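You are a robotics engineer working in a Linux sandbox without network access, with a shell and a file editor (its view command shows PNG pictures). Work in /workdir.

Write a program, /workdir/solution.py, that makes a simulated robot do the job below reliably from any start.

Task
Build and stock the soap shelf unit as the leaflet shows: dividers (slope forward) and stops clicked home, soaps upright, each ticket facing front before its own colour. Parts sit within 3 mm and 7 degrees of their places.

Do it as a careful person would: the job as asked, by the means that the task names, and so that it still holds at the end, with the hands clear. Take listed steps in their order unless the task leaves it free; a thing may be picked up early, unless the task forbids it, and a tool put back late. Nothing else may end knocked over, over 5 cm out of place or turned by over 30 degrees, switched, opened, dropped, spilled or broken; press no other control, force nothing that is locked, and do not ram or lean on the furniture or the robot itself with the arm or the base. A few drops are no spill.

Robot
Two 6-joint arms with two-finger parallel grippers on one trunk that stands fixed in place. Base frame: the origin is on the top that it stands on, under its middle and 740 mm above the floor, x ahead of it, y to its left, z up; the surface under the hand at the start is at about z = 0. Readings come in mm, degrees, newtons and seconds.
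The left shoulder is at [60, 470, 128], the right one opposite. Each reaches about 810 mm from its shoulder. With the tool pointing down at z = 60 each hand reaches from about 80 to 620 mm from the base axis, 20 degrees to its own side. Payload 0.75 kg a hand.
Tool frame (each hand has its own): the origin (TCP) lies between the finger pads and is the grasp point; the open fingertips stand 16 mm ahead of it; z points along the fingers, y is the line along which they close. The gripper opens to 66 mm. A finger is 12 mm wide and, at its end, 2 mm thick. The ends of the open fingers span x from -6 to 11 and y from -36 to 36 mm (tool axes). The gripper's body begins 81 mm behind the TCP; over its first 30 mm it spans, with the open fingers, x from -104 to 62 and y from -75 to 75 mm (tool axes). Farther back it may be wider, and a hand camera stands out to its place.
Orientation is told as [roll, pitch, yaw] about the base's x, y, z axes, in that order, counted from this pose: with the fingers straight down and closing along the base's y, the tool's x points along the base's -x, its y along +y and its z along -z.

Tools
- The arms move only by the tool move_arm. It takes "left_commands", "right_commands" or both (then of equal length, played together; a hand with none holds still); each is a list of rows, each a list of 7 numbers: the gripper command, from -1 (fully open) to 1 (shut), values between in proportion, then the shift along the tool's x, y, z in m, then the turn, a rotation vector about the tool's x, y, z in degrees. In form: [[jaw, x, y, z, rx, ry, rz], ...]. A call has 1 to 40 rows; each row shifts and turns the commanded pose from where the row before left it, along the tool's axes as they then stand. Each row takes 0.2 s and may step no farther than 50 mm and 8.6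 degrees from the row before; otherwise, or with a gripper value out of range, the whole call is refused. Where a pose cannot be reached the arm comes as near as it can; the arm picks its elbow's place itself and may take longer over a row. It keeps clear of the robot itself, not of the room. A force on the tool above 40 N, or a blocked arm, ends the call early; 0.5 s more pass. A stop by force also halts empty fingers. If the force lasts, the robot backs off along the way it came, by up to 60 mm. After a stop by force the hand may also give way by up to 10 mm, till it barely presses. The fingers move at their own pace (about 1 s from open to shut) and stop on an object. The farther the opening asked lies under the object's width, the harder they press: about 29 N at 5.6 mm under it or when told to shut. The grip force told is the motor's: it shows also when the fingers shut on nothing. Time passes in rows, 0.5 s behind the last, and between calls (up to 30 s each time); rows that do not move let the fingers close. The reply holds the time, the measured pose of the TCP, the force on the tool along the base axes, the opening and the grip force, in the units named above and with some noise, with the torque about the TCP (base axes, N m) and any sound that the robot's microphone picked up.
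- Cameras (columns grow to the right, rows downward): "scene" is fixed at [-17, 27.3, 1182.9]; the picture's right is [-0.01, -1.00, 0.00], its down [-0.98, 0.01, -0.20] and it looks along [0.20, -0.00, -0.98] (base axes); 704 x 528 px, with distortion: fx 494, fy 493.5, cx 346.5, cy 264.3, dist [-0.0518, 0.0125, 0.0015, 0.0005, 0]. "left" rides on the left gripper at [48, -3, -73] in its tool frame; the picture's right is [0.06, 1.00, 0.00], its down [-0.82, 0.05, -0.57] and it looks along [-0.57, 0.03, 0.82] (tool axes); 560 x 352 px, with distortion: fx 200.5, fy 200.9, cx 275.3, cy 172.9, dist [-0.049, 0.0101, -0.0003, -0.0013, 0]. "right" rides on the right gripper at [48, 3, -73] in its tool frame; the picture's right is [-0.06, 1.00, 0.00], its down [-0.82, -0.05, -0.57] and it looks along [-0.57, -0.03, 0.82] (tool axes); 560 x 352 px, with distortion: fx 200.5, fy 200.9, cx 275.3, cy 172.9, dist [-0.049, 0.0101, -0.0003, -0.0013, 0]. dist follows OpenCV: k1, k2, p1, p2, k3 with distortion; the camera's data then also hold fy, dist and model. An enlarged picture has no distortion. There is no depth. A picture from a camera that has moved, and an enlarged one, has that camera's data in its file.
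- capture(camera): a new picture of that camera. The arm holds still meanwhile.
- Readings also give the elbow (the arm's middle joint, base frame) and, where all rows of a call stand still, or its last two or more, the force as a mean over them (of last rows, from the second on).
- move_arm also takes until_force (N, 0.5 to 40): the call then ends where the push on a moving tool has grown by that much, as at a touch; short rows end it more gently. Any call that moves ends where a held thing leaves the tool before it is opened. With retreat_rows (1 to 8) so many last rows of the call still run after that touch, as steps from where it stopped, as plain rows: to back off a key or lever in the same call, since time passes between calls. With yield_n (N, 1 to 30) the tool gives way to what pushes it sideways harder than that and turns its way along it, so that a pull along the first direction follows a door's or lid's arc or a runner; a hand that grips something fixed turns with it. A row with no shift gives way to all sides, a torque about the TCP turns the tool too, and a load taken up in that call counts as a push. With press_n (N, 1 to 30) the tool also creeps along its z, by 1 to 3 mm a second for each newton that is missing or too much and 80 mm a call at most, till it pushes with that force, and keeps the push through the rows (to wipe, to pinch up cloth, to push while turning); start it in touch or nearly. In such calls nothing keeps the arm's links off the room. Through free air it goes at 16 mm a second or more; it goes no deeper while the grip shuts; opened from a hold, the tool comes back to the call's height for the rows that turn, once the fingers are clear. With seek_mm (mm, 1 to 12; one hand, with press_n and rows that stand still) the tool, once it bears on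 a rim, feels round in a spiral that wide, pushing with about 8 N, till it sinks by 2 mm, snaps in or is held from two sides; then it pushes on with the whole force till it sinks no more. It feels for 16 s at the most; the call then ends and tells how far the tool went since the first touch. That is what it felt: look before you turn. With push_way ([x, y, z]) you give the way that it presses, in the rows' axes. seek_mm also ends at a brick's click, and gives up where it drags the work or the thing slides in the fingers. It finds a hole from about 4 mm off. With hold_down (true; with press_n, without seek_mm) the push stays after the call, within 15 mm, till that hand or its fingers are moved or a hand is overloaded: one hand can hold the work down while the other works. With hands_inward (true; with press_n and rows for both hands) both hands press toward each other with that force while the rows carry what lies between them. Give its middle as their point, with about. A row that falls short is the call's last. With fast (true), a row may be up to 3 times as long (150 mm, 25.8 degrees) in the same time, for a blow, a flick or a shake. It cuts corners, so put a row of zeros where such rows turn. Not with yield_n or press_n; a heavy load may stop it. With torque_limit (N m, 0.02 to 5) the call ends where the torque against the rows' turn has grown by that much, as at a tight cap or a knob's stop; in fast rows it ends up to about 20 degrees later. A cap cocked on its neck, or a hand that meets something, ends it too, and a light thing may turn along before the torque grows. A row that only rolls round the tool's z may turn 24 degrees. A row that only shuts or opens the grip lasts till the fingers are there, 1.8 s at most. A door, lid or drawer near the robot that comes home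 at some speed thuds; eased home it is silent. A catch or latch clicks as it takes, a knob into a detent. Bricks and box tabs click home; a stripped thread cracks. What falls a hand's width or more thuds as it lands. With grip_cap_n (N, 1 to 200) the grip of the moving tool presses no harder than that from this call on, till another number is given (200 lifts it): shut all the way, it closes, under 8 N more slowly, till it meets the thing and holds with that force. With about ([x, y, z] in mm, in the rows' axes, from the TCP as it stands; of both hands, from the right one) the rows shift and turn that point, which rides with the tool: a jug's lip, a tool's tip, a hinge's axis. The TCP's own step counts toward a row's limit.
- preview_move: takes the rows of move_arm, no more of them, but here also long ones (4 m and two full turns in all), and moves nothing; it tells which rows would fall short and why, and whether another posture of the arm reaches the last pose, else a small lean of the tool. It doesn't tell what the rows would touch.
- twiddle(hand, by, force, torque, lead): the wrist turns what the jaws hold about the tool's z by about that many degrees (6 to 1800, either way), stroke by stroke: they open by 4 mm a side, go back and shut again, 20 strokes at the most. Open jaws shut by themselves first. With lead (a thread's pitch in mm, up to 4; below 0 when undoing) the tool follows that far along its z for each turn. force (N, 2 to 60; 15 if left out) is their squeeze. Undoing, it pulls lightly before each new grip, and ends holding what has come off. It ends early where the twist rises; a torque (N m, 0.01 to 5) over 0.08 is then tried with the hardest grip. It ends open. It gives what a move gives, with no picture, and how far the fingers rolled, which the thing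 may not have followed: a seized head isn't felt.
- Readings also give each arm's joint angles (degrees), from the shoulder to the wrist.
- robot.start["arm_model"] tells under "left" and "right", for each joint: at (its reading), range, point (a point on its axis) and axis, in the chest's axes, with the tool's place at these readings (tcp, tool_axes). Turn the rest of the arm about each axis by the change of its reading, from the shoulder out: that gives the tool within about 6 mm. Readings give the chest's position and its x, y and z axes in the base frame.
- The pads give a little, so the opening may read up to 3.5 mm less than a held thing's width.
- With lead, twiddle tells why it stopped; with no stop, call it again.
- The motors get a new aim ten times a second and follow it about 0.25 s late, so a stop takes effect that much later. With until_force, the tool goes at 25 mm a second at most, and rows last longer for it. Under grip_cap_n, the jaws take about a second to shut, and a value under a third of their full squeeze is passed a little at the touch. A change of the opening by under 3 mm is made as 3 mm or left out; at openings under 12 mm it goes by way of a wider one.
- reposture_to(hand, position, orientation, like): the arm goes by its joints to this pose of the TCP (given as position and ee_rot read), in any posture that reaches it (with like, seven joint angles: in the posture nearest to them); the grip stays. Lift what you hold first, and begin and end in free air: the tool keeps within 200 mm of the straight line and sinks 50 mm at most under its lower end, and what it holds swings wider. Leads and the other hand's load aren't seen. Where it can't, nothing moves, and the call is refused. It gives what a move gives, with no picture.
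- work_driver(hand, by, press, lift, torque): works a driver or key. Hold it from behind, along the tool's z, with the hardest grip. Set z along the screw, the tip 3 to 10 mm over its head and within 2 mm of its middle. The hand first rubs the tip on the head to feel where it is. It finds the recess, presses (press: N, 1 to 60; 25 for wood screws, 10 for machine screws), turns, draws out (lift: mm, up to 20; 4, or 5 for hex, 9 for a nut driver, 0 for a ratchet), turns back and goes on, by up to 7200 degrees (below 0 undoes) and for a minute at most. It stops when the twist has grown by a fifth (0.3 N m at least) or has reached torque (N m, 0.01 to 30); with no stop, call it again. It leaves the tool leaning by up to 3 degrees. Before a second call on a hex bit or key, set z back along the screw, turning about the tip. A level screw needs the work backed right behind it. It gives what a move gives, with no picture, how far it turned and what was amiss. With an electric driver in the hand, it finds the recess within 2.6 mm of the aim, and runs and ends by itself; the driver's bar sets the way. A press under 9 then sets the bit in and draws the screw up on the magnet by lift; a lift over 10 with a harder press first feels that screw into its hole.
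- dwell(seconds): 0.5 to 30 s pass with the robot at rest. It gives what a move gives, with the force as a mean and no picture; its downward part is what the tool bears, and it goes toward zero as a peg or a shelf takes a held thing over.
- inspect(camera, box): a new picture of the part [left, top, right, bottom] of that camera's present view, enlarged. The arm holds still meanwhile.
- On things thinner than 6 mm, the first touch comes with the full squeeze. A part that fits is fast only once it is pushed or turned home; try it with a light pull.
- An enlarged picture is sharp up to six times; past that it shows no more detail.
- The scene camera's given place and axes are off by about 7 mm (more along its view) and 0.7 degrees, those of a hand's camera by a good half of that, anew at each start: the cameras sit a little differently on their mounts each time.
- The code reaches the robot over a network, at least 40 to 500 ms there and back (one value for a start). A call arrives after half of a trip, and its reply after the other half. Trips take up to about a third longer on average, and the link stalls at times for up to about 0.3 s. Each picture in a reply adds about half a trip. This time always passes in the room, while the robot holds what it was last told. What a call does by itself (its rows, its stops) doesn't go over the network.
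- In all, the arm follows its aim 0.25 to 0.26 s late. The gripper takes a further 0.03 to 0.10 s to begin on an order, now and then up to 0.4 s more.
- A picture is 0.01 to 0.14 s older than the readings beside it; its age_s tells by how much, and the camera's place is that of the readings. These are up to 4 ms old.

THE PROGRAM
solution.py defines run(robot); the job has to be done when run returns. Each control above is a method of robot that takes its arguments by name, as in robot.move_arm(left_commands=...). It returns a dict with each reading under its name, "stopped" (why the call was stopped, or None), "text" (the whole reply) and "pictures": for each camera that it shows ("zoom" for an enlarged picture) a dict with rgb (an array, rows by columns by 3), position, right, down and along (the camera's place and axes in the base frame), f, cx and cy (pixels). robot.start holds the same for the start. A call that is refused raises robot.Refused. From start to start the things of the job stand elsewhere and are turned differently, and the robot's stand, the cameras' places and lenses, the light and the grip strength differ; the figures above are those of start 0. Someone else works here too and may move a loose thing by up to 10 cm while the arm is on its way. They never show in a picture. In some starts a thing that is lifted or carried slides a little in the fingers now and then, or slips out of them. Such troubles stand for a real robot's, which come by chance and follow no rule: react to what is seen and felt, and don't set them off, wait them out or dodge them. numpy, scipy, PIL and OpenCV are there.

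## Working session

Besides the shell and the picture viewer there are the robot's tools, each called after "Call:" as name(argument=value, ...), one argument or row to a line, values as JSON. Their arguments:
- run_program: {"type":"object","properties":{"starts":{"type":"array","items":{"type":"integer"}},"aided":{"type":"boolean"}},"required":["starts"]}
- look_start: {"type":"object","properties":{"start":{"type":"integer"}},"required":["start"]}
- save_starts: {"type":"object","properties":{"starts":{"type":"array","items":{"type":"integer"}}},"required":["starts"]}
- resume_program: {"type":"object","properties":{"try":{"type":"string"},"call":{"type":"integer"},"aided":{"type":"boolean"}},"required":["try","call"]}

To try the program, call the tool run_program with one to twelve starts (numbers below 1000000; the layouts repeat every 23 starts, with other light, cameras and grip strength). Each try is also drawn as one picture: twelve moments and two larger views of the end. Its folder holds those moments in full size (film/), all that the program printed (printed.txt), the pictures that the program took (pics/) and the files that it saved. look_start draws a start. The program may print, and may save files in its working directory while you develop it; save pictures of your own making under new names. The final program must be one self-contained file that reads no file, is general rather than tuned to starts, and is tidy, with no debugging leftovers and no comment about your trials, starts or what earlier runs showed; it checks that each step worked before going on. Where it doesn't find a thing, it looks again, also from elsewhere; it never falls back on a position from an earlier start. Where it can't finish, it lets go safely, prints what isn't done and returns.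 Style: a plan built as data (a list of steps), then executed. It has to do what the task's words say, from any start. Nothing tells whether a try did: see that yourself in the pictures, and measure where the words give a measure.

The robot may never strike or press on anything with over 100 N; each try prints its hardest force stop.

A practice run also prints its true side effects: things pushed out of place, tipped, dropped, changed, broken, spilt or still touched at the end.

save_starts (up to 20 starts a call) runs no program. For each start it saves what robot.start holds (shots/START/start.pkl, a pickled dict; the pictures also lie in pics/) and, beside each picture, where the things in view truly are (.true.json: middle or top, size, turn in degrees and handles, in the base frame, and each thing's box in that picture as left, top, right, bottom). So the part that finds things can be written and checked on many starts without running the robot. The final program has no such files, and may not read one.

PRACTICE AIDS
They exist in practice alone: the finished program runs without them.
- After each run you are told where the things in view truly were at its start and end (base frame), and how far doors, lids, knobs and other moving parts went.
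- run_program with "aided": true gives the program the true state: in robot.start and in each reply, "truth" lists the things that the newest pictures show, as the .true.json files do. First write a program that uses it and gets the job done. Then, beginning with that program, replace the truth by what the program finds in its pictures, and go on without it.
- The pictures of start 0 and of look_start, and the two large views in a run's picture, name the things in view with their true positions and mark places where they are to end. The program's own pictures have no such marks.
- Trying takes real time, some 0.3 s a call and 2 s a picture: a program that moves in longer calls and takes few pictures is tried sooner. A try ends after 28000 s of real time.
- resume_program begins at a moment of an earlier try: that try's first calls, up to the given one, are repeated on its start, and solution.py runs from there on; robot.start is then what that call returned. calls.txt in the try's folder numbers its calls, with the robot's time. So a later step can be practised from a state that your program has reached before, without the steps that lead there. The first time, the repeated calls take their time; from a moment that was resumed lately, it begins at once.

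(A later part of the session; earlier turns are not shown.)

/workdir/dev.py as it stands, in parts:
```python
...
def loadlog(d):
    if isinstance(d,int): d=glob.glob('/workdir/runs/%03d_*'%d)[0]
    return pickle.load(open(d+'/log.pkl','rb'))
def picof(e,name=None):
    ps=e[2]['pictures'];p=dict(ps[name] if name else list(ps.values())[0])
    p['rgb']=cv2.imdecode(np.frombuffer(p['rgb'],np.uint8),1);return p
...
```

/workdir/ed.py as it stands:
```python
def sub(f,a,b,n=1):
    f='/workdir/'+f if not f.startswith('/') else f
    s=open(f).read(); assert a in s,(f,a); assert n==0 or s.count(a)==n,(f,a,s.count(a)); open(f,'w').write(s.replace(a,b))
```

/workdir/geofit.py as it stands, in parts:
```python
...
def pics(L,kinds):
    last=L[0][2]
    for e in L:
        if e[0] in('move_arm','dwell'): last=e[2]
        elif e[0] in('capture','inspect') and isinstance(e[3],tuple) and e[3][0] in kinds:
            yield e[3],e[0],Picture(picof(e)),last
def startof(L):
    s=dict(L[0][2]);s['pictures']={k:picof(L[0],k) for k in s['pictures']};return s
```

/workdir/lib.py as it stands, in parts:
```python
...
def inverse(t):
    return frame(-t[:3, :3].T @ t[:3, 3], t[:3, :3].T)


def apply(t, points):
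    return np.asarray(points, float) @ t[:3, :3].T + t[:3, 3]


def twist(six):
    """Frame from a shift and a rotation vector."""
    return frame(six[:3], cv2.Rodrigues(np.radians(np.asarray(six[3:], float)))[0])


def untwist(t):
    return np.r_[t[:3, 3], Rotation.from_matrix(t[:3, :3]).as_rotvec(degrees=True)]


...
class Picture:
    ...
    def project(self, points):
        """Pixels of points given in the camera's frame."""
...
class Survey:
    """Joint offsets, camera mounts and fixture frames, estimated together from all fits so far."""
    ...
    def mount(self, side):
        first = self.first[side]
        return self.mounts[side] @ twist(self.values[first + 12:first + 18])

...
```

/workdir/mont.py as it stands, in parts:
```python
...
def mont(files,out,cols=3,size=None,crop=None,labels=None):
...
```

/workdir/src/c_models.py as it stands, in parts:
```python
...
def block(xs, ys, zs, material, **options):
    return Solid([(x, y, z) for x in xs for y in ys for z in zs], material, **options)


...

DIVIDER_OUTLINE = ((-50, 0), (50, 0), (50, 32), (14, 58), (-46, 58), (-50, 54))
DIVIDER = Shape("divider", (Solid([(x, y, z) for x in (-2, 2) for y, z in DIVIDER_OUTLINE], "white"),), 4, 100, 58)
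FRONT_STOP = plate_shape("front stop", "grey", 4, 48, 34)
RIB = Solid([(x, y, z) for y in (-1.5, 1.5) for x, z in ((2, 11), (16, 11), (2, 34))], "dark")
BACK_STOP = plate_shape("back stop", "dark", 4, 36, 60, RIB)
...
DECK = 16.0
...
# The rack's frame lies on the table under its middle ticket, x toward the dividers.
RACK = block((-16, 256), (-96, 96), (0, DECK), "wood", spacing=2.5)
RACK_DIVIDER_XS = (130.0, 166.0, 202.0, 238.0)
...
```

```bash
cd /workdir; cat exp/basic.py exp/rec.py exp/e3.py dev.py build.py ed.py mont.py; cat /tmp/t6.py; cat /tmp/t10.py; cat geofit.py
```

```text
class Basic:
    def __init__(s,robot,h):
        s.robot=robot;s.h=h;s.sh=np.array([60,470 if h=='left' else -470,128.]);s.jaw=-1;s.read(robot.start);s.u=s.q.copy()
    def read(s,r):
        s.r=r;s.T=frame(r[s.h+'_position'],Rotation.from_euler('xyz',r[s.h+'_ee_rot'],degrees=True).as_matrix()@DOWN)
        s.q=joints_for(s.sh,s.T)
        if s.q is None: s.q=np.array(r[s.h+'_joint angles'])[[0,1,3,4,5,6]]*([-1,1,1,-1,1,-1] if s.h=='left' else 1)
    def rows(s,path):
        out=[];u=s.u;a=chain(s.sh,u)[0]
        for q in path:
            n=1
            while True:
                Ts=[a]+[chain(s.sh,u+(q-u)*i/n)[0] for i in range(1,n+1)]
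                D=np.array([untwist(inverse(x)@y) for x,y in zip(Ts,Ts[1:])])
                if np.linalg.norm(D[:,:3],axis=1).max()<40 and np.linalg.norm(D[:,3:],axis=1).max()<8.3:break
                n+=1
            out+=[[float(s.jaw),*map(float,d[:3]/1000),*map(float,d[3:])] for d in D];u=q;a=Ts[-1]
        return out
    def goq(s,path,jaw=None,**k):
        if jaw is not None:s.jaw=jaw
        rows=s.rows(path)
        for i in range(0,len(rows),40):
            r=s.robot.move_arm(**{s.h+'_commands':rows[i:i+40]},**k)
            if r['stopped'] or 'out of reach' in r['text']:print('stopped',r['stopped'],[l[:150] for l in r['text'].split('\n') if 'reach' in l])
        s.u=path[-1].copy();s.read(r);s.robot.log[-1][2]['u']=s.u.copy();s.robot.log[-1][2]['q']=s.q.copy()
        return r
    def go(s,T,jaw=None,wait=1,**k):
        return s.goq([joints_for(s.sh,T)]*(1+wait),jaw,**k)
    def park(s):
        g=1 if s.h=='left' else -1;q=s.u.copy()
        park=joints_for(s.sh,tool((300,520*g,250),10*g));q[1:]=park[1:];s.goq([q,park])
def tool(p,yaw=0,tilt=0,roll=0):
    return frame(p,turn(2,yaw)@turn(1,-tilt)@turn(0,roll)@DOWN)
def coarse_plate(p):
    def pat(x,y):
        m=np.zeros(x.shape,bool)
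        for a,b,w,l in BASE.slots: m|=(abs(x-a)<w+.7)&(abs(y-b)<l+.7)
        o=(abs(x)<70)&(abs(y)<110)&~m
        return m/m.sum()-o/o.sum()
    G=Grid((50,-500),(600,500),2)
    im,ok=from_above(p,p.pose,G,16)
    d=np.clip(cv2.morphologyEx(np.log(im[...,0]),cv2.MORPH_BLACKHAT,np.ones((7,7))),0,.6)*ok
    return best_match(d,G,pat,np.arange(-30,31,2),135)[1]
def boxof(p,pts,m=4):
    uv=p.project(apply(inverse(p.pose),pts));a=np.maximum(uv.min(0)-m,0);b=np.minimum(uv.max(0)+m,p.size)
    return [int(a[0]),int(a[1]),int(b[0]),int(b[1])]
def run(robot):
    robot=Recorder(robot)
    try: body(robot)
    finally: robot.save()
import pickle as _pk
class Recorder:
    def __init__(self, robot):
        self._r = robot; self.start = robot.start; self.Refused = robot.Refused; self.log = []; self.tag = None
        self._add('start', {}, robot.start)
    def _add(self, name, k, r):
        c = dict(r); c.pop('text', None) if name in ('capture', 'inspect') else None
        if isinstance(c.get('pictures'), dict):
            c['pictures'] = {n: {a: (cv2.imencode('.png', b)[1].tobytes() if a == 'rgb' else b) for a, b in p.items()} for n, p in c['pictures'].items()}
        self.log.append((name, k, c, self.tag))
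    def __getattr__(self, name):
        f = getattr(self._r, name)
        def g(**k):
            r = f(**k); self._add(name, k, r); return r
        return g
    def save(self):
        _pk.dump(self.log, open('log.pkl', 'wb'))
def body(robot):
    A={h:Basic(robot,h) for h in('left','right')}
    g=[x for x in robot.start['truth'] if x['name']=='green price ticket'][0]
    R=flat(*g['centre'][:2],g['yaw']+90)
    for h in A: A[h].park()
    robot.tag='scene'
    p=Picture(robot.capture(camera='scene')['pictures']['scene']);P=coarse_plate(p)
    robot.inspect(camera='scene',box=boxof(p,apply(P,[[x,y,16] for x in(-85,85) for y in(-125,125)])))
    robot.inspect(camera='scene',box=boxof(p,apply(R,[[x,y,z] for x in(-30,280) for y in(-110,110) for z in (10,60)])))
    h='left';a=A[h];c=P[:3,3]
    def view(T,tag,boxes=()):
        q=joints_for(a.sh,T)
        if q is None or q[2]<30 or abs(q[5])>170: print('skip',tag);return
        a.go(T,wait=3);robot.tag=(tag,h);robot.capture(camera=h)
        for b in boxes: robot.inspect(camera=h,box=b)
    B=[[0,0,280,176],[280,0,560,176],[140,0,420,176]]
    a.go(tool((c[0],c[1]+100,200),-60))
    for dx,dy,z,yaw,tilt in[(0,40,110,-90,0),(-20,70,110,0,0),(-40,70,110,-45,20),(0,70,70,-90,0)]:
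        view(tool((c[0]+dx,c[1]+dy,z),yaw,tilt),'plate',B)
    for j in (-1,0,.88):
        a.go(tool((c[0]-60,c[1]+70,110),-60,0),j,wait=5);robot.tag=('jaw',h,j);robot.capture(camera=h);robot.inspect(camera=h,box=[175,90,375,216])
    robot.tag='steps'
    q0=a.u.copy();a.goq([q0+2,q0,q0]);u=q0.copy()
    for d in [.1]*16+[-.1]*20+[.2]*10:
        u=u+d;a.goq([u])
    robot.tag='dither';rng=np.random.default_rng(0);amp=np.array([.3,1,1,.4,.6,.3])
    for k in range(16):
        u=q0+rng.normal(size=6)*.4;sg=1 if k%2 else -1
        a.goq([u+amp*sg*f for f in (1,-.9,.8,-.7,.6,-.5,.4,-.3,0)])
    a.go(shifted(a.T,(0,0,60)),-1)
    for x,y,z,yaw,tilt in[(150,0,150,-90,0),(130,-20,100,-90,0),(130,0,100,0,0),(85,0,100,0,0),(85,-20,95,-90,0),(40,-20,95,-90,0),(40,-20,95,-45,0),(20,0,100,-170,0),(100,0,100,-170,0),(100,-30,100,60,0),(200,-20,100,-90,0),(200,-20,100,-30,0)]:
        a.go(R@tool((x,y,150),yaw,tilt))
        view(R@tool((x,y,z),yaw,tilt),'rack',B)
        a.go(R@tool((x,y,150),yaw,tilt))
    a.park()
import json, pickle, numpy as np, cv2
from PIL import Image
from mont import mont
np.set_printoptions(precision=2,suppress=True,linewidth=160)
def loadpic(p):
    p=p.replace('.png','')
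    d=json.load(open(p+'.json')); d['rgb']=np.array(Image.open(p+'.png').convert('RGB')); return d
def proj(d,P):
    P=np.asarray(P,float)
    R=np.array([d['right'],d['down'],d['along']]); q=(P-np.array(d['position']))@R.T
    x=q[...,0]/q[...,2];y=q[...,1]/q[...,2]
    if 'dist' in d:
        k1,k2,p1,p2,k3=d['dist'];r=x*x+y*y;s=1+k1*r+k2*r*r
        x,y=x*s+2*p1*x*y+p2*(r+2*x*x),y*s+p1*(r+2*y*y)+2*p2*x*y
    return np.stack([d['f']*x+d['cx'],d.get('fy',d['f'])*y+d['cy']],-1)
def back(d,uv,z):
    uv=np.asarray(uv,float);R=np.array([d['right'],d['down'],d['along']])
    r=np.stack([(uv[...,0]-d['cx'])/d['f'],(uv[...,1]-d['cy'])/d['f'],np.ones(uv.shape[:-1])],-1)@R
    p=np.array(d['position']);return p+r*((z-p[2])/r[...,2])[...,None]
def rect(d,c,yaw,z,hx,hy,s):
    a=np.radians(yaw);xs=np.arange(hx,-hx,-1/s);ys=np.arange(hy,-hy,-1/s)
    X,Y=np.meshgrid(xs,ys,indexing='ij')
    P=np.stack([c[0]+X*np.cos(a)-Y*np.sin(a),c[1]+X*np.sin(a)+Y*np.cos(a),np.full_like(X,z)],-1)
    uv=proj(d,P).astype(np.float32)
    return cv2.remap(d['rgb'],uv[...,0],uv[...,1],cv2.INTER_CUBIC)
import glob
def lastrun(n=1): return sorted(glob.glob('/workdir/runs/*'))[-n]
def loadlog(d):
    if isinstance(d,int): d=glob.glob('/workdir/runs/%03d_*'%d)[0]
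    return pickle.load(open(d+'/log.pkl','rb'))
def picof(e,name=None):
    ps=e[2]['pictures'];p=dict(ps[name] if name else list(ps.values())[0])
    p['rgb']=cv2.imdecode(np.frombuffer(p['rgb'],np.uint8),1);return p
def overlay(p,pose,model,scenery=(),screens=(),scale=2,gain=None,img=None,col=(0,255,0)):
    import lib
    e=lib.visible_edges(p,pose,list(model),list(scenery),list(screens))
    if img is None:
        im=p.rgb.astype(float);g=gain or 130/np.percentile(im,75);im=np.clip(im*g,0,255).astype(np.uint8)
        im=cv2.resize(im,None,fx=scale,fy=scale,interpolation=cv2.INTER_CUBIC)
    else: im=img
    for u in p.project(lib.apply(pose,e.points)):
        u=(u+.5)*scale-.5
        cv2.circle(im,(int(u[0]*16),int(u[1]*16)),10,col,-1,cv2.LINE_AA,4)
    return im
def rd(r,h):
    import lib
    return lib.frame(r[h+'_position'],lib.Rotation.from_euler('xyz',r[h+'_ee_rot'],degrees=True).as_matrix()@lib.DOWN)
import glob,sys
def build(extra=(),out='solution.py',skip=()):
    fs=[f for f in sorted(glob.glob('/workdir/src/*.py')) if not any(s in f for s in skip)]+list(extra)
    open('/workdir/'+out,'w').write('\n\n'.join(open(f).read().strip('\n')+'\n' for f in fs))
if __name__=='__main__':
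    build(out='lib.py')
    build(sys.argv[1:])
def sub(f,a,b,n=1):
    f='/workdir/'+f if not f.startswith('/') else f
    s=open(f).read(); assert a in s,(f,a); assert n==0 or s.count(a)==n,(f,a,s.count(a)); open(f,'w').write(s.replace(a,b))
import sys
from PIL import Image, ImageDraw
def mont(files,out,cols=3,size=None,crop=None,labels=None):
    ims=[Image.open(f).convert('RGB') if isinstance(f,str) else Image.fromarray(f) for f in files]
    if crop: ims=[i.crop(crop) for i in ims]
    if size: ims=[i.resize(size,Image.LANCZOS) for i in ims]
    w=max(i.width for i in ims);h=max(i.height for i in ims)
    rows=(len(ims)+cols-1)//cols
    M=Image.new('RGB',(w*cols,h*rows))
    for k,i in enumerate(ims):
        M.paste(i,((k%cols)*w,(k//cols)*h))
        l=labels[k] if labels else (files[k][-28:] if isinstance(files[k],str) else str(k))
        ImageDraw.Draw(M).text(((k%cols)*w+3,(k//cols)*h+3),l,fill=(255,255,0))
    M.save(out)
if __name__=='__main__':
    mont(sys.argv[3:],sys.argv[1],int(sys.argv[2]))
import sys; sys.path.insert(0,'/workdir')
from dev import *; from lib import *
I4=np.eye(4)
def pat(x,y):
    m=np.zeros(x.shape,bool)
    for a,b,w,l in BASE.slots: m|=(abs(x-a)<w)&(abs(y-b)<l)
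    o=(abs(x)<70)&(abs(y)<110)&~m
    return m/m.sum()-o/o.sum()
def views(L,kinds=('plate','play','jaw')):
    last=L[0][2]
    for e in L:
        if e[0] in('move_arm','dwell'): last=e[2]
        elif e[0]=='capture' and isinstance(e[3],tuple) and e[3][0] in kinds:
            yield e[3],Picture(picof(e)),last
def acquire(p,P,screens):
    G=Grid((-130,-170),(130,170),2);cam=inverse(P)@p.pose
    im,ok=from_above(p,cam,G,DECK)
    ok&=np.isinf(cast(unit(apply(inverse(cam),G.points(DECK))).reshape(-1,3),screens)[0]).reshape(ok.shape)
    L=np.log(np.where(ok,im[...,0],np.median(im[...,0][ok]))).astype(np.float32)
    d=np.clip(cv2.morphologyEx(L,cv2.MORPH_BLACKHAT,np.ones((7,7))),0,.6)*ok
    sc,T=best_match(d,G,pat,np.arange(-12,13,2),135,26)
    return inverse(cam)@T
if __name__=='__main__':
  out=[];ims=[]
  for run,P in(('runs/004_start8',flat(284,-54)),('runs/004_start1',flat(286,-6))):
    L=loadlog(run)
    for tag,p,r in views(L):
        h=tag[1];M=inverse(rd(L[0][2],h))@Picture(picof(L[0],h)).pose
        scr=moved(inverse(M),fingers(r[h+'_gripper_width']))
        g=acquire(p,P,scr)
        f=fit_edges(p,g,spread(30,6),[(BASE,I4)],[(TABLE,I4)],scr,reaches=(10,8,6,4,3,2,1.5,1.5))
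        tool=p.pose@inverse(M);true=P@inverse(f.pose)@inverse(M)
        out.append((run,tag,tool,true,f,r,M))
        if run.endswith('8') and tag[0]!='jaw':
            print(tag,tool[:3,3].round(),untwist(inverse(tool)@true),f.seen,round(f.share,2))
            if tag[0]=='plate': ims.append(overlay(p,f.pose,[(BASE,I4)],[(TABLE,I4)],scr,1))
  pickle.dump(out,open('/workdir/cal.pkl','wb'))
  mont(ims[:6]+ims[13:19],'/workdir/m1.png',3)
import sys; sys.path.insert(0,'/workdir');sys.path.insert(0,'/tmp')
from geofit import *; from t6 import acquire
L=loadlog(5);h='left';S=Survey(startof(L));S.set_fixture('base',flat(282,-56));S.set_fixture('rack',flat(204,184,6))
par=dict(x0=-18,x1=254,hy=97.5,h=16,zf=32,ys=14,yc=46,zc=54,d0=130,dy=0,fx=40,bx=80,lean=0,rw=1.5,rz0=11,rz1=34,rx=16)
m,s=buildrack(par);VS=[]
E=[e for e in L if e[3]=='scene' and e[0]=='inspect']
for e,n,mm in zip(E,('base','rack'),([(BASE,I4)],m)):
    p=Picture(picof(e));g,d=S.predict('scene',p,n);f=fit_edges(p,g,d,mm,s,reaches=(20,20,14,8,5,3,2,1.5));S.add('scene',p,n,f);print(n,f.seen,f.share)
VS.append([p,f.pose,[]])
S.solve();first=True;VB=[];V=[]
for tag,kind,p,r in pics(L,('plate','jaw','rack')):
    scr=moved(inverse(S.mount(h)),fingers(r[h+'_gripper_width']))
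    n='rack' if tag[0]=='rack' else 'base'
    g,d=S.predict(h,p,n);z=p.focal[0]/200
    st=acquire(p,S.fixture('base'),scr) if first else None;first=False
    f=fit_edges(p,g,d*4,m if n=='rack' else [(BASE,I4)],s,scr,reaches=(10,8,6,4,3,2,1.5,1.5) if kind=='capture' else (5,3,2,1.5),start=st)
    if kind=='capture':print(tag,untwist(inverse(g)@f.pose),f.seen,round(f.share,2))
    if f.seen>60:
        S.add(h,p,n,f);S.solve();(V if n=='rack' else VB).append([p,f.pose,scr])
print(S.values[:18],S.fixture('base')[:3,3],S.fixture('rack')[:3,3],yaw_of(S.fixture('rack')))
geofit(buildrack,par,V+VS,list(par),iters=6)
pb=dict(ch=1.2,rim=.3,rimd=.3,riml=.3,pitch=64,dx=9.1,bx=33.2,fx=-28,tx=-57.1,x0=-72,x1=72,hy=112,h=16)
geofit(buildbase,pb,VB,['ch','rim','rimd','riml','dx','bx','tx','x0','x1','hy','h'],iters=6)
m,s=buildrack(par);W=[v for v in V if v[0].focal[0]>300]
mont([overlay(v[0],v[1],m,s,v[2],1) for v in W[2::3][:12]],'/workdir/m1.png',3)
from dev import *; import lib; from lib import *
I4=np.eye(4)
def geofit(build,par,views,free,iters=4,reach=2.5,verbose=True):
    """views: list of [picture,pose,screens]; build(par)->(model,scenery)"""
    def allpts(par):
        m,_=build(par);return np.concatenate([apply(t,s.points) for s,t in m])
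    for it in range(iters):
        model,scen=build(par);P0=allpts(par);D=[]
        for k in free:
            for eps in (1e-3,-1e-3):
                q=dict(par);q[k]+=eps;P1=allpts(q)
                if P1.shape==P0.shape and np.abs(P1-P0).max()<.01: D.append((P1-P0)/eps);break
            else: D.append(P0*0);print('stuck',k)
        D=np.array(D);from scipy.spatial import cKDTree;tree=cKDTree(P0)
        H=np.zeros((len(free),)*2);b=np.zeros(len(free));sh=[]
        for v in views:
            p=v[0];f=fit_edges(p,v[1],spread(20,3),model,scen,v[2],reaches=(3,2,1.5));v[1]=f.pose;sh.append(f.share)
            e=visible_edges(p,f.pose,model,list(scen),list(v[2]));idx=tree.query(e.points)[1]
            rc=max(reach,reach*p.focal[0]/np.median(apply(f.pose,e.points)[:,2])/2)
            px,n,off,rise=edge_responses(p,f.pose,e,rc);found,st=edge_peaks(off,rise,rc)
            S=edge_slopes(p,f.pose,e.points,n);G=np.einsum('knc,nc->nk',D[:,idx],S[:,:3])
            w=np.clip((st-.04)/.2,0,1)/(1+np.bincount(e.lines)[e.lines]/4)/(1+(found/rc*1.5)**2)**2/.3**2
            A=S.T@(S*w[:,None])+np.linalg.inv(spread(20,3));B=S.T@(G*w[:,None])
            H+=G.T@(G*w[:,None])-B.T@np.linalg.solve(A,B);b+=G.T@(w*found)-B.T@np.linalg.solve(A,S.T@(w*found))
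        C=np.linalg.inv(H+np.eye(len(free))/4);d=C@b
        for k,x in zip(free,d):par[k]+=x
    if verbose: print('share %.2f'%np.mean(sh),' '.join(f'{k}={par[k]:.2f}({s:.2f})' for k,s in zip(free,np.sqrt(np.diag(C)))))
    return par
def buildbase(p):
    lib.CHAMFER=p['ch'];r=p['rim'];pt=p['pitch']
    sl=[(p['dx'],y*pt,50+p['rimd'],2+r) for y in(1.5,.5,-.5,-1.5)]+[(x,y*pt,t+r,l+p['riml']) for y in(1,0,-1) for x,t,l in((p['bx'],2,18),(p['fx'],2,24),(p['tx'],1.5,24))]
    return [(block((p['x0'],p['x1']),(-p['hy'],p['hy']),(16-p['h'],16),'base',slots=sl),I4)],[(TABLE,frame((0,0,16-p['h'])))]
def buildbase(p):
    lib.CHAMFER=p['ch'];r=p['rim'];pt=p['pitch']
    sl=[(p['dx'],y*pt,50+p['rimd'],2+r) for y in(1.5,.5,-.5,-1.5)]+[(x,y*pt,t+r,l+p['riml']) for y in(1,0,-1) for x,t,l in((p['bx'],2,18),(p['fx'],2,24),(p['tx'],1.5,24))]
    return [(block((p['x0'],p['x1']),(-p['hy'],p['hy']),(16-p['h'],16),'base',slots=sl),I4)],[(TABLE,frame((0,0,16-p['h'])))]
def buildrack(p):
    m=[(block((p['x0'],p['x1']),(-p['hy'],p['hy']),(0,p['h']),'wood',spacing=2.5),I4)]
    o=((-50,0),(50,0),(50,p['zf']),(p['ys'],58),(-p['yc'],58),(-50,p['zc']))
    D=Solid([(x,y,z) for x in(-2,2) for y,z in o],'white')
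    for k in range(4): m.append((D,flat(p['d0']+36*k,p['dy'],0,6)))
    rib=Solid([(x,y,z) for y in(-p['rw'],p['rw']) for x,z in((2,p['rz0']),(p['rx'],p['rz0']),(2,p['rz1']))],'dark')
    for y,c in zip(LANES,('orange','green','pink')):
        m+=placed(TICKETS[c],flat(0,y,0,6))+placed(FRONT_STOP,flat(p['fx'],y,0,6))
        B=flat(p['bx'],y,0,6)@frame((0,0,0),turn(1,p['lean']));m+=[(BACK_STOP.solids[0],B),(rib,B)]
    return m,[(TABLE,I4)]
def pics(L,kinds):
    last=L[0][2]
    for e in L:
        if e[0] in('move_arm','dwell'): last=e[2]
        elif e[0] in('capture','inspect') and isinstance(e[3],tuple) and e[3][0] in kinds:
            yield e[3],e[0],Picture(picof(e)),last
def startof(L):
    s=dict(L[0][2]);s['pictures']={k:picof(L[0],k) for k in s['pictures']};return s
```

View /workdir/start0/pics/000_scene.png

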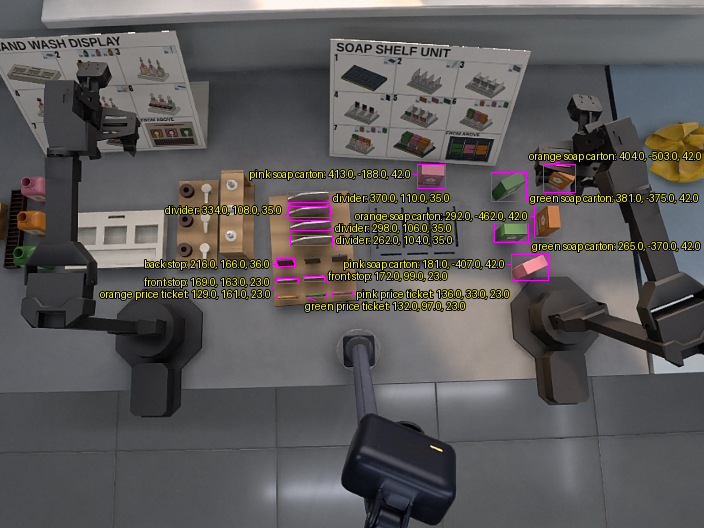

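```bash
cd /workdir; ls runs/002_start0 runs/002_start0/pics runs/003_start0/pics | head -80; ls runs/005_start4; cat runs/005_start4/calls.txt | head -30; python3 -c "
from dev import *
L=loadlog(5)
for e in L[1:4]: print(e[0],e[3],e[2].get('text'))
print(L[0][2].keys())
print(L[0][2]['truth'][:3])
"
```

```text
runs/002_start0:
calls.txt
film
film.png
pics
printed.txt
solution.py

runs/002_start0/pics:
000_left.json
000_left.png
000_right.json
000_right.png
000_scene.json
000_scene.png
001_zoom.json
001_zoom.png
002_zoom.json
002_zoom.png
003_zoom.json
003_zoom.png
004_zoom.json
004_zoom.png
005_zoom.json
005_zoom.png
006_zoom.json
006_zoom.png
007_zoom.json
007_zoom.png
008_zoom.json
008_zoom.png

runs/003_start0/pics:
000_left.json
000_left.png
000_right.json
000_right.png
000_scene.json
000_scene.png
002_right.json
002_right.png
007_right.json
007_right.png
046_right.json
046_right.png
047_zoom.json
047_zoom.png
048_zoom.json
048_zoom.png
052_right.json
052_right.png
053_zoom.json
053_zoom.png
058_left.json
058_left.png
060_left.json
060_left.png
062_left.json
062_left.png
064_scene.json
064_scene.png
calls.txt
film
film.png
log.pkl
pics
printed.txt
solution.py
1 3.6 s move_arm
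2 7.3 s move_arm
3 7.4 s capture
4 7.7 s inspect
5 7.9 s inspect
6 12.3 s move_arm
7 14.3 s move_arm
8 14.4 s capture
9 14.6 s inspect
10 14.8 s inspect
11 15.0 s inspect
12 18.5 s move_arm
13 18.6 s capture
14 18.8 s inspect
15 19.0 s inspect
16 19.2 s inspect
17 21.9 s move_arm
18 22.0 s capture
19 22.2 s inspect
20 22.4 s inspect
21 22.6 s inspect
22 25.2 s move_arm
23 25.4 s capture
24 25.6 s inspect
25 25.7 s inspect
26 25.9 s inspect
27 28.4 s move_arm
28 28.5 s capture
29 28.7 s inspect
30 31.0 s move_arm
move_arm None time: 3.6
left_position: [301.7, 520.9, 247.5]
left_ee_rot: [-0.8, 0.6, 9.7]
left_ft_force: [6.6, 1.3, 5.1]
left_ft_torque: [0.01, 0.31, 0.03]
left_gripper_width: 66.0
left_gripper_force: 0.0
left_joint angles: [-12.5, -20.7, 0.0, 107.4, 0.8, 94.0, -2.8]
left_elbow: [11.0, 458.9, 430.0]
right_position: [332.7, -122.8, 256.6]
right_ee_rot: [-0.5, 0.4, 0.0]
right_ft_force: [1.9, 3.0, 2.7]
right_ft_torque: [-0.22, 0.11, -0.01]
right_gripper_width: 66.0
right_gripper_force: 0.1
right_joint angles: [51.9, 18.2, 0.0, 59.9, 0.1, 102.6, 51.8]
right_elbow: [153.0, -351.9, 394.0]
left joints allow a turn about the tool's z of: [170.0, -170.0]
chest position: [0.0, -0.1, 127.9]
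chest axes: [[1.0, 0.0, 0.0], [0.0, 1.0, 0.0], [0.0, 0.0, 1.0]]
move_arm None time: 7.3
left_position: [300.9, 522.0, 246.9]
left_ee_rot: [-0.9, 0.6, 10.0]
left_ft_force: [6.4, 0.4, 3.7]
left_ft_torque: [0.05, 0.14, 0.03]
left_gripper_width: 66.0
left_gripper_force: 0.1
left_joint angles: [-12.9, -20.7, 0.0, 107.5, 0.9, 93.9, -2.8]
left_elbow: [11.0, 458.9, 430.0]
right_position: [298.8, -520.7, 248.3]
right_ee_rot: [1.0, 0.1, -9.6]
right_ft_force: [1.9, -0.2, -0.5]
right_ft_torque: [-0.09, -0.26, -0.04]
right_gripper_width: 66.0
right_gripper_force: 0.0
right_joint angles: [-12.8, -21.5, 0.0, 107.9, 1.0, 93.8, -3.2]
right_elbow: [6.9, -458.0, 429.0]
right joints allow a turn about the tool's z of: [170.0, -170.0]
chest position: [0.0, -0.1, 127.9]
chest axes: [[1.0, 0.0, 0.0], [0.0, 1.0, 0.0], [0.0, 0.0, 1.0]]
capture scene None
dict_keys(['stopped', 'text', 'time', 'left_position', 'left_ee_rot', 'left_ft_force', 'left_ft_torque', 'left_gripper_width', 'left_gripper_force', 'left_joint angles', 'left_elbow', 'right_position', 'right_ee_rot', 'right_ft_force', 'right_ft_torque', 'right_gripper_width', 'right_gripper_force', 'right_joint angles', 'right_elbow', 'chest position', 'chest axes', 'truth', 'pictures', 'arm_model'])
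[{'name': 'green price ticket', 'centre': [204.0, 184.0, 23.0], 'size': [48.0, 3.0, 34.0], 'yaw': -84.0, 'tilt': 0, 'foot_top_z': [6.0, 40.0]}, {'name': 'green soap carton', 'centre': [148.0, -48.0, 42.0], 'size': [54.0, 27.0, 84.0], 'yaw': -72.0, 'tilt': 0, 'foot_top_z': [0.0, 84.0]}, {'name': 'green soap carton', 'centre': [242.0, -231.0, 42.0], 'size': [54.0, 27.0, 84.0], 'yaw': -126.0, 'tilt': 0, 'foot_top_z': [0.0, 84.0]}]
```

```bash
cd /workdir; python3 -c "
from dev import *
import glob
mont(sorted(glob.glob('runs/002_start0/pics/*zoom.png')),'m1.png',3,size=(520,390))
L=loadlog(5)
ims=[picof(e)['rgb'] for e in L if isinstance(e[3],tuple) and e[3][0]=='jaw']
mont(ims,'m2.png',2)
"
```

```text
Traceback (most recent call last):
  File "<string>", line 6, in <module>
    ims=[picof(e)['rgb'] for e in L if isinstance(e[3],tuple) and e[3][0]=='jaw']
         ~~~~~^^^
  File "/workdir/dev.py", line 32, in picof
    ps=e[2]['pictures'];p=dict(ps[name] if name else list(ps.values())[0])
                                                     ~~~~~~~~~~~~~~~~~^^^
IndexError: list index out of range
```

View /workdir/m1.png

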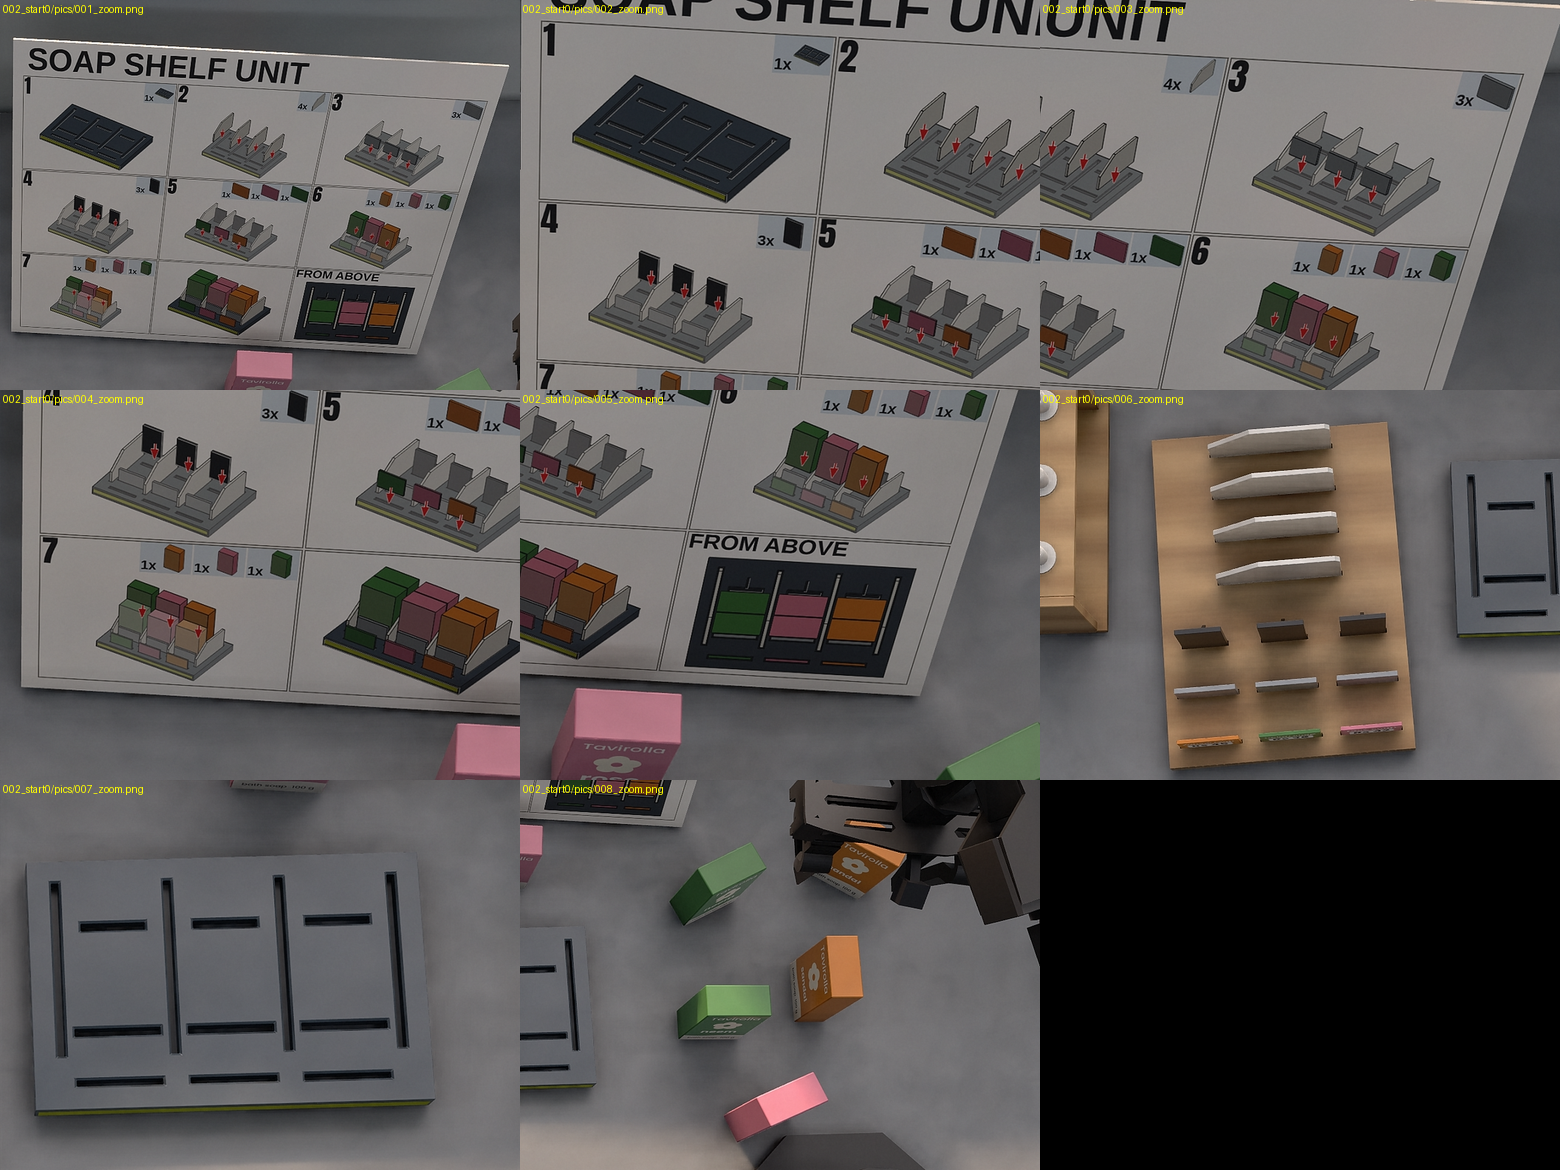

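View /workdir/m2.png

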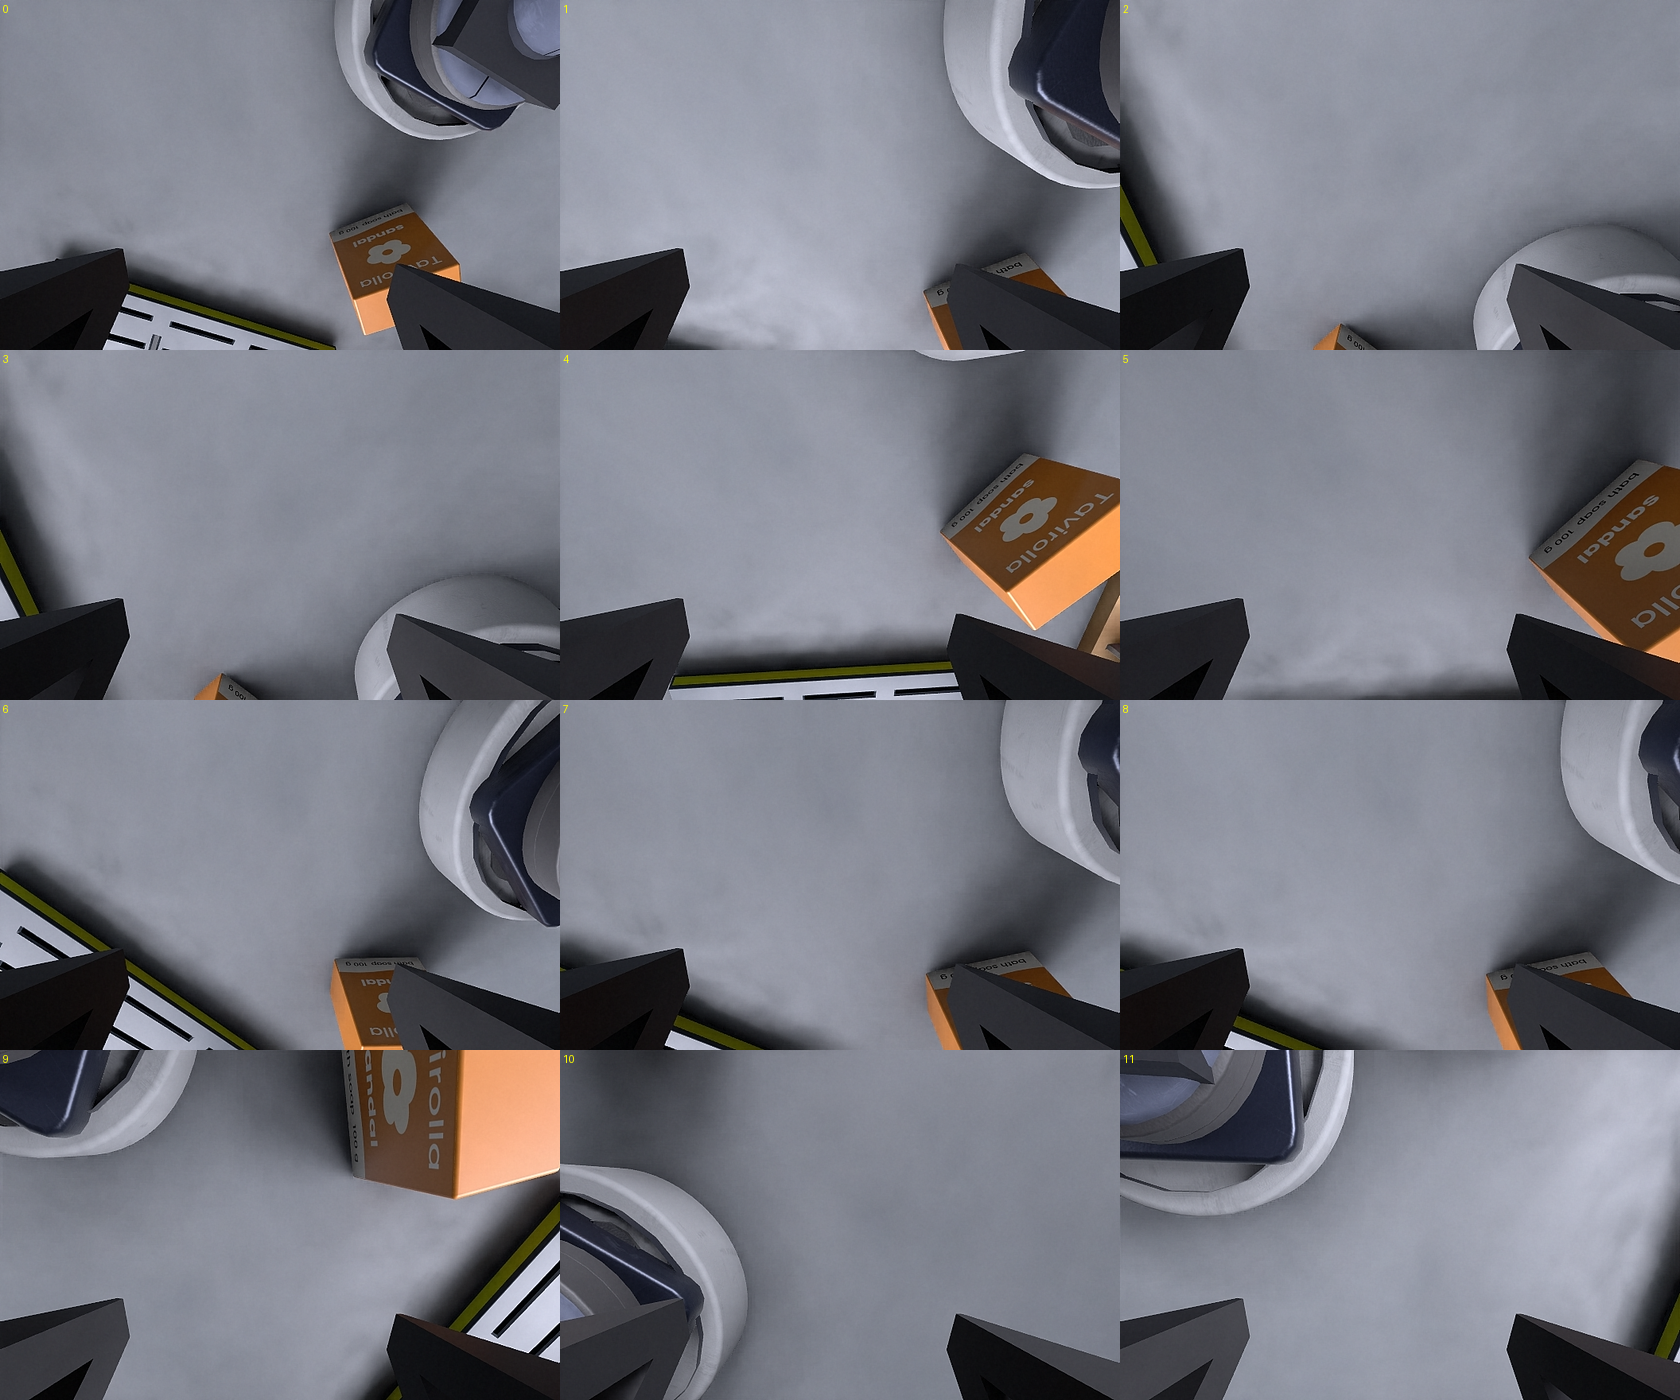

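```bash
cd /workdir; python3 -c "
from dev import *
L=loadlog(5)
ims=[np.clip(picof(e)['rgb'].astype(float)**.7*5.2,0,255).astype(np.uint8) for e in L if isinstance(e[3],tuple) and e[3][0]=='jaw' and e[0] in('capture','inspect')]
mont(ims,'m2.png',2,size=(840,528))
print([e[2]['left_gripper_width'] for e in L if e[0]=='move_arm'][5:14])
"
```

```text
[66.0, 66.0, 66.0, 32.8, 4.0, 4.0, 4.0, 4.0, 4.0]
```

View /workdir/m2.png

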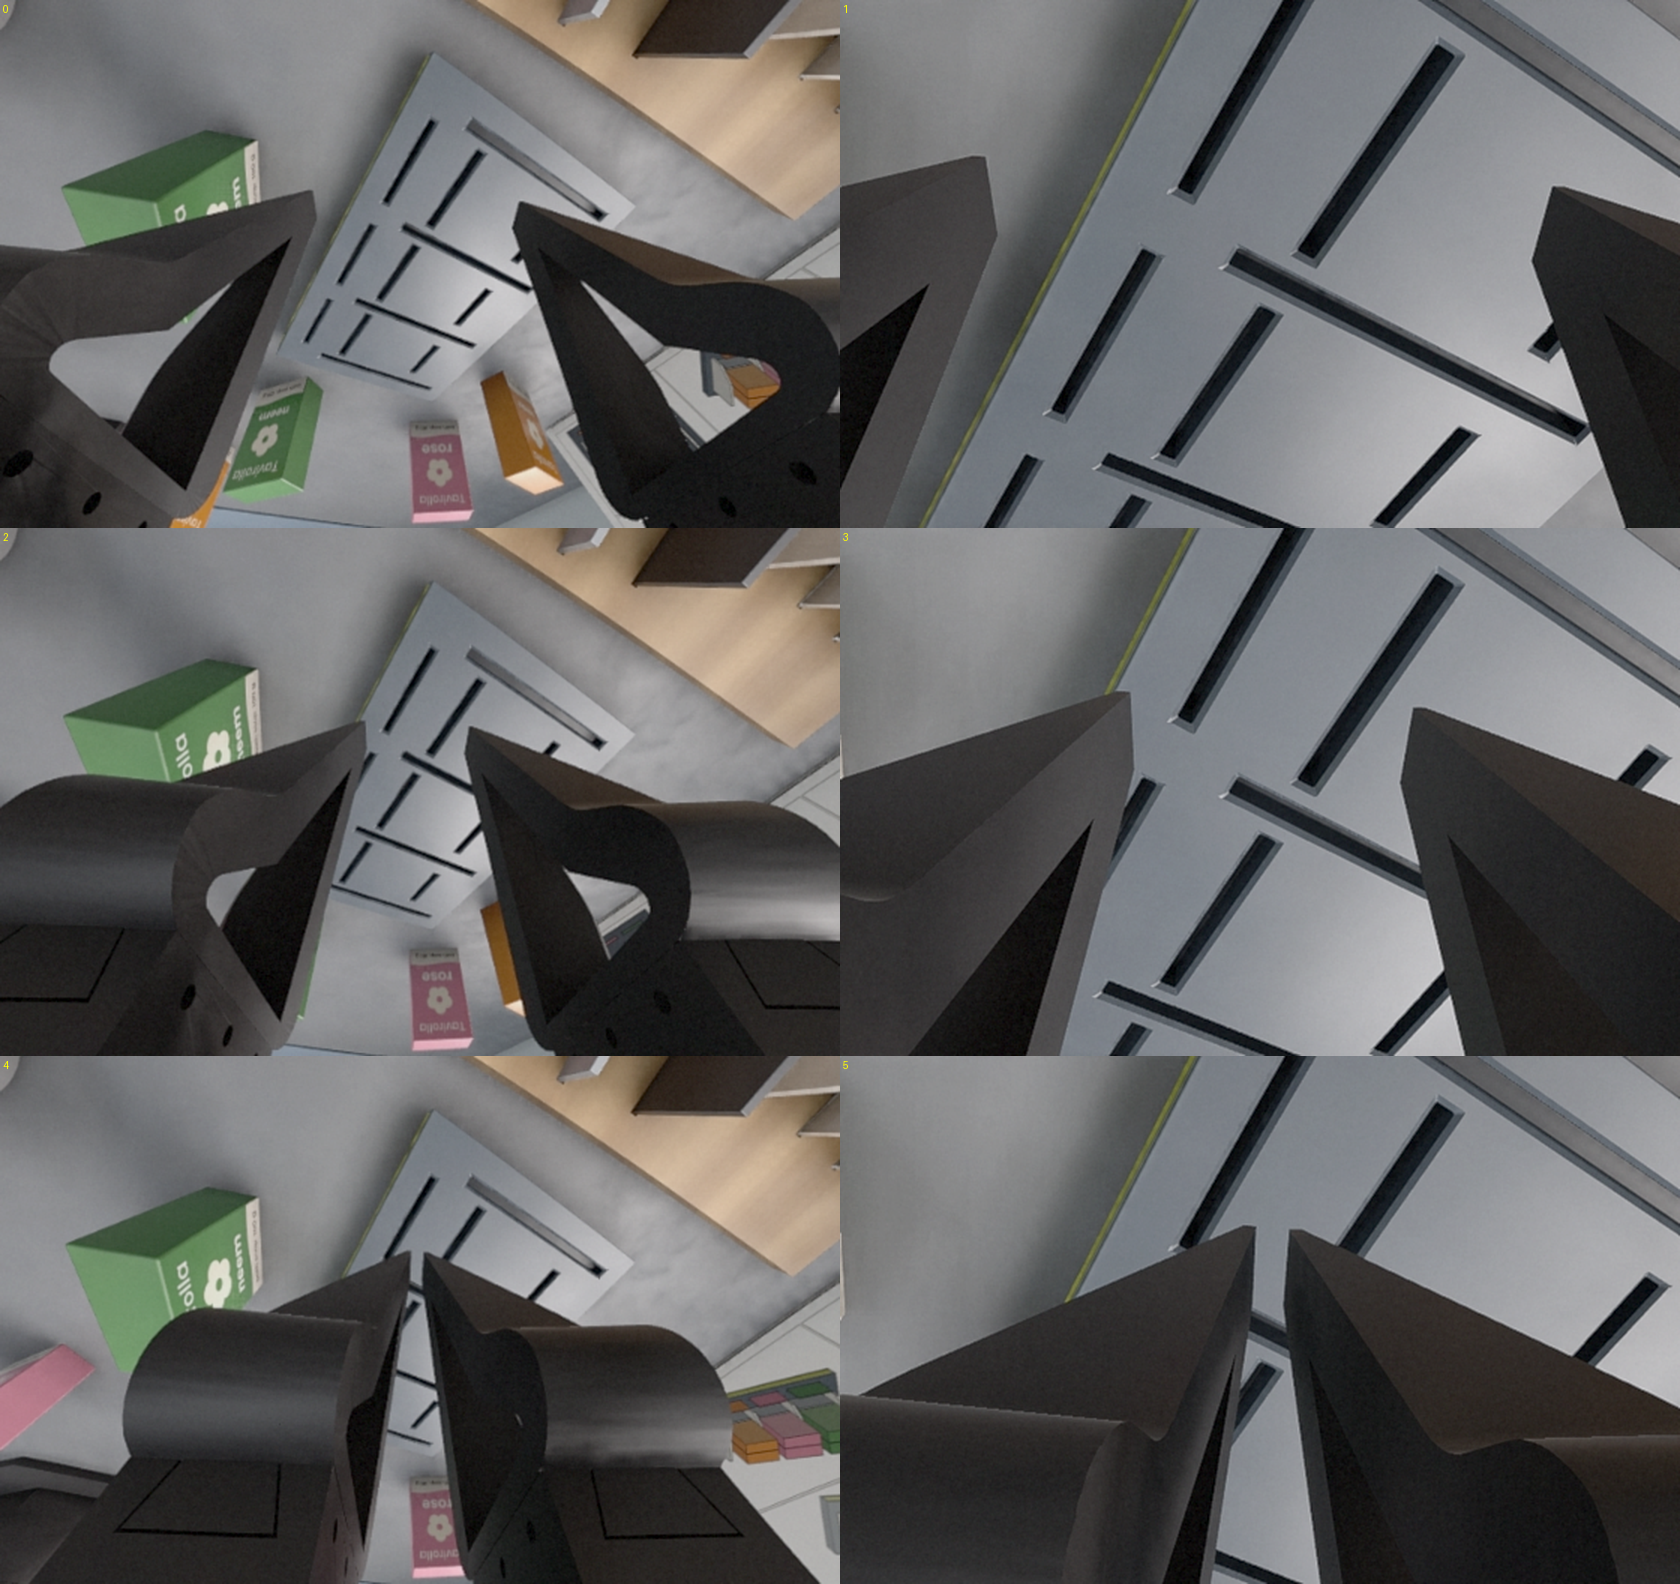

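```bash
cd /workdir; python3 - <<'E'
from ed import sub
f='src/c_models.py'
sub(f,"(50, 32), (14, 58)","(50, 30), (14, 58)")
sub(f,"((2, 11), (16, 11), (2, 34))","((2, 10), (16, 10), (2, 40))")
sub(f,'RACK = block((-16, 256), (-96, 96), (0, DECK), "wood", spacing=2.5)','RACK_TOP = 14.0\nRACK = block((-17, 255), (-98, 98), (0, RACK_TOP), "wood", spacing=2.5)')
E
python3 build.py; cat > /tmp/f1.py <<'E'
import sys; sys.path.insert(0,'/workdir')
from geofit import *
L=loadlog(5);h='left';S=Survey(startof(L))
V=list(pics(L,('jaw',)))
M0=S.mount(h);print(untwist(M0),M0[:3,:3])
obs=[ # view, tool point, display px
(1,(6,-33,16),(145,157)),(1,(-6,-33,16),(157,234)),(1,(6,33,16),(713,187)),(1,(-6,33,16),(692,262)),
(3,(6,-16.4,16),(290,164)),(3,(-6,-16.4,16),(294,242)),(3,(6,16.4,16),(573,180)),(3,(-6,16.4,16),(560,255)),
(5,(6,-2,16),(415,171)),(5,(6,2,16),(449,173)),(5,(-6,2,16),(444,249))]
def res(x):
    M=M0@twist(x[:6]);r=[]
    for v,P,u in obs:
        p=V[v][2];P=np.array(P,float);P[0]=np.sign(P[0])*x[6];P[1]+=np.sign(P[1])*x[7]
        r+=list(p.project(apply(inverse(M),P))-(np.array(u)+.5)*p.size/(840,528)+.5)
    return np.r_[r,x[3:6]/.4*.5,x[:3]/4*.5]
s=least_squares(res,np.r_[np.zeros(6),6,0]);print(s.x,s.fun)
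M=M0@twist(s.x[:6]);print(M[:3,3])
ims=[]
for v,y in((0,-33),(0,33),(2,-16.4),(2,16.4)):
    p=V[v][2];z,x=np.meshgrid(np.arange(-80,25,.15),np.arange(45,-35,-.15))
    P=np.dstack([x,np.full_like(x,y),z]);uv=p.project(apply(inverse(M),P)).astype(np.float32)
    im=cv2.remap(np.clip(p.rgb.astype(float)**.6*11,0,255).astype(np.uint8),uv[...,0],uv[...,1],cv2.INTER_CUBIC)
    for k in range(-80,25,10): cv2.line(im,(int((k+80)/.15),0),(int((k+80)/.15),600),(0,255,0),1);cv2.putText(im,str(k),(int((k+80)/.15),520),0,.4,(255,255,0))
    for k in range(-30,45,10): cv2.line(im,(0,int((45-k)/.15)),(800,int((45-k)/.15)),(0,255,0),1);cv2.putText(im,str(k),(670,int((45-k)/.15)),0,.4,(255,255,0))
    ims.append(im)
mont(ims,'/workdir/m1.png',2)
pickle.dump(M,open('/tmp/M5.pkl','wb'))
E
python3 /tmp/f1.py
```

```text
[ 47.41  -3.24 -73.2  -28.15 -26.39  83.55] [[ 0.06 -0.82 -0.57]
 [ 1.    0.05  0.04]
 [-0.   -0.58  0.82]]
[-0.46  3.56  2.02 -0.14 -0.27  0.16  4.97  0.02] [ 0.31 -0.25 -0.26  0.36  0.09  0.12  0.13 -0.13  0.33  0.28 -0.45 -0.33 -0.16 -0.25 -0.25  0.03  0.02  0.09  0.5   0.   -0.32  0.09 -0.17 -0.34  0.21 -0.06
  0.44  0.25]
[ 43.32  -3.45 -73.6 ]
```

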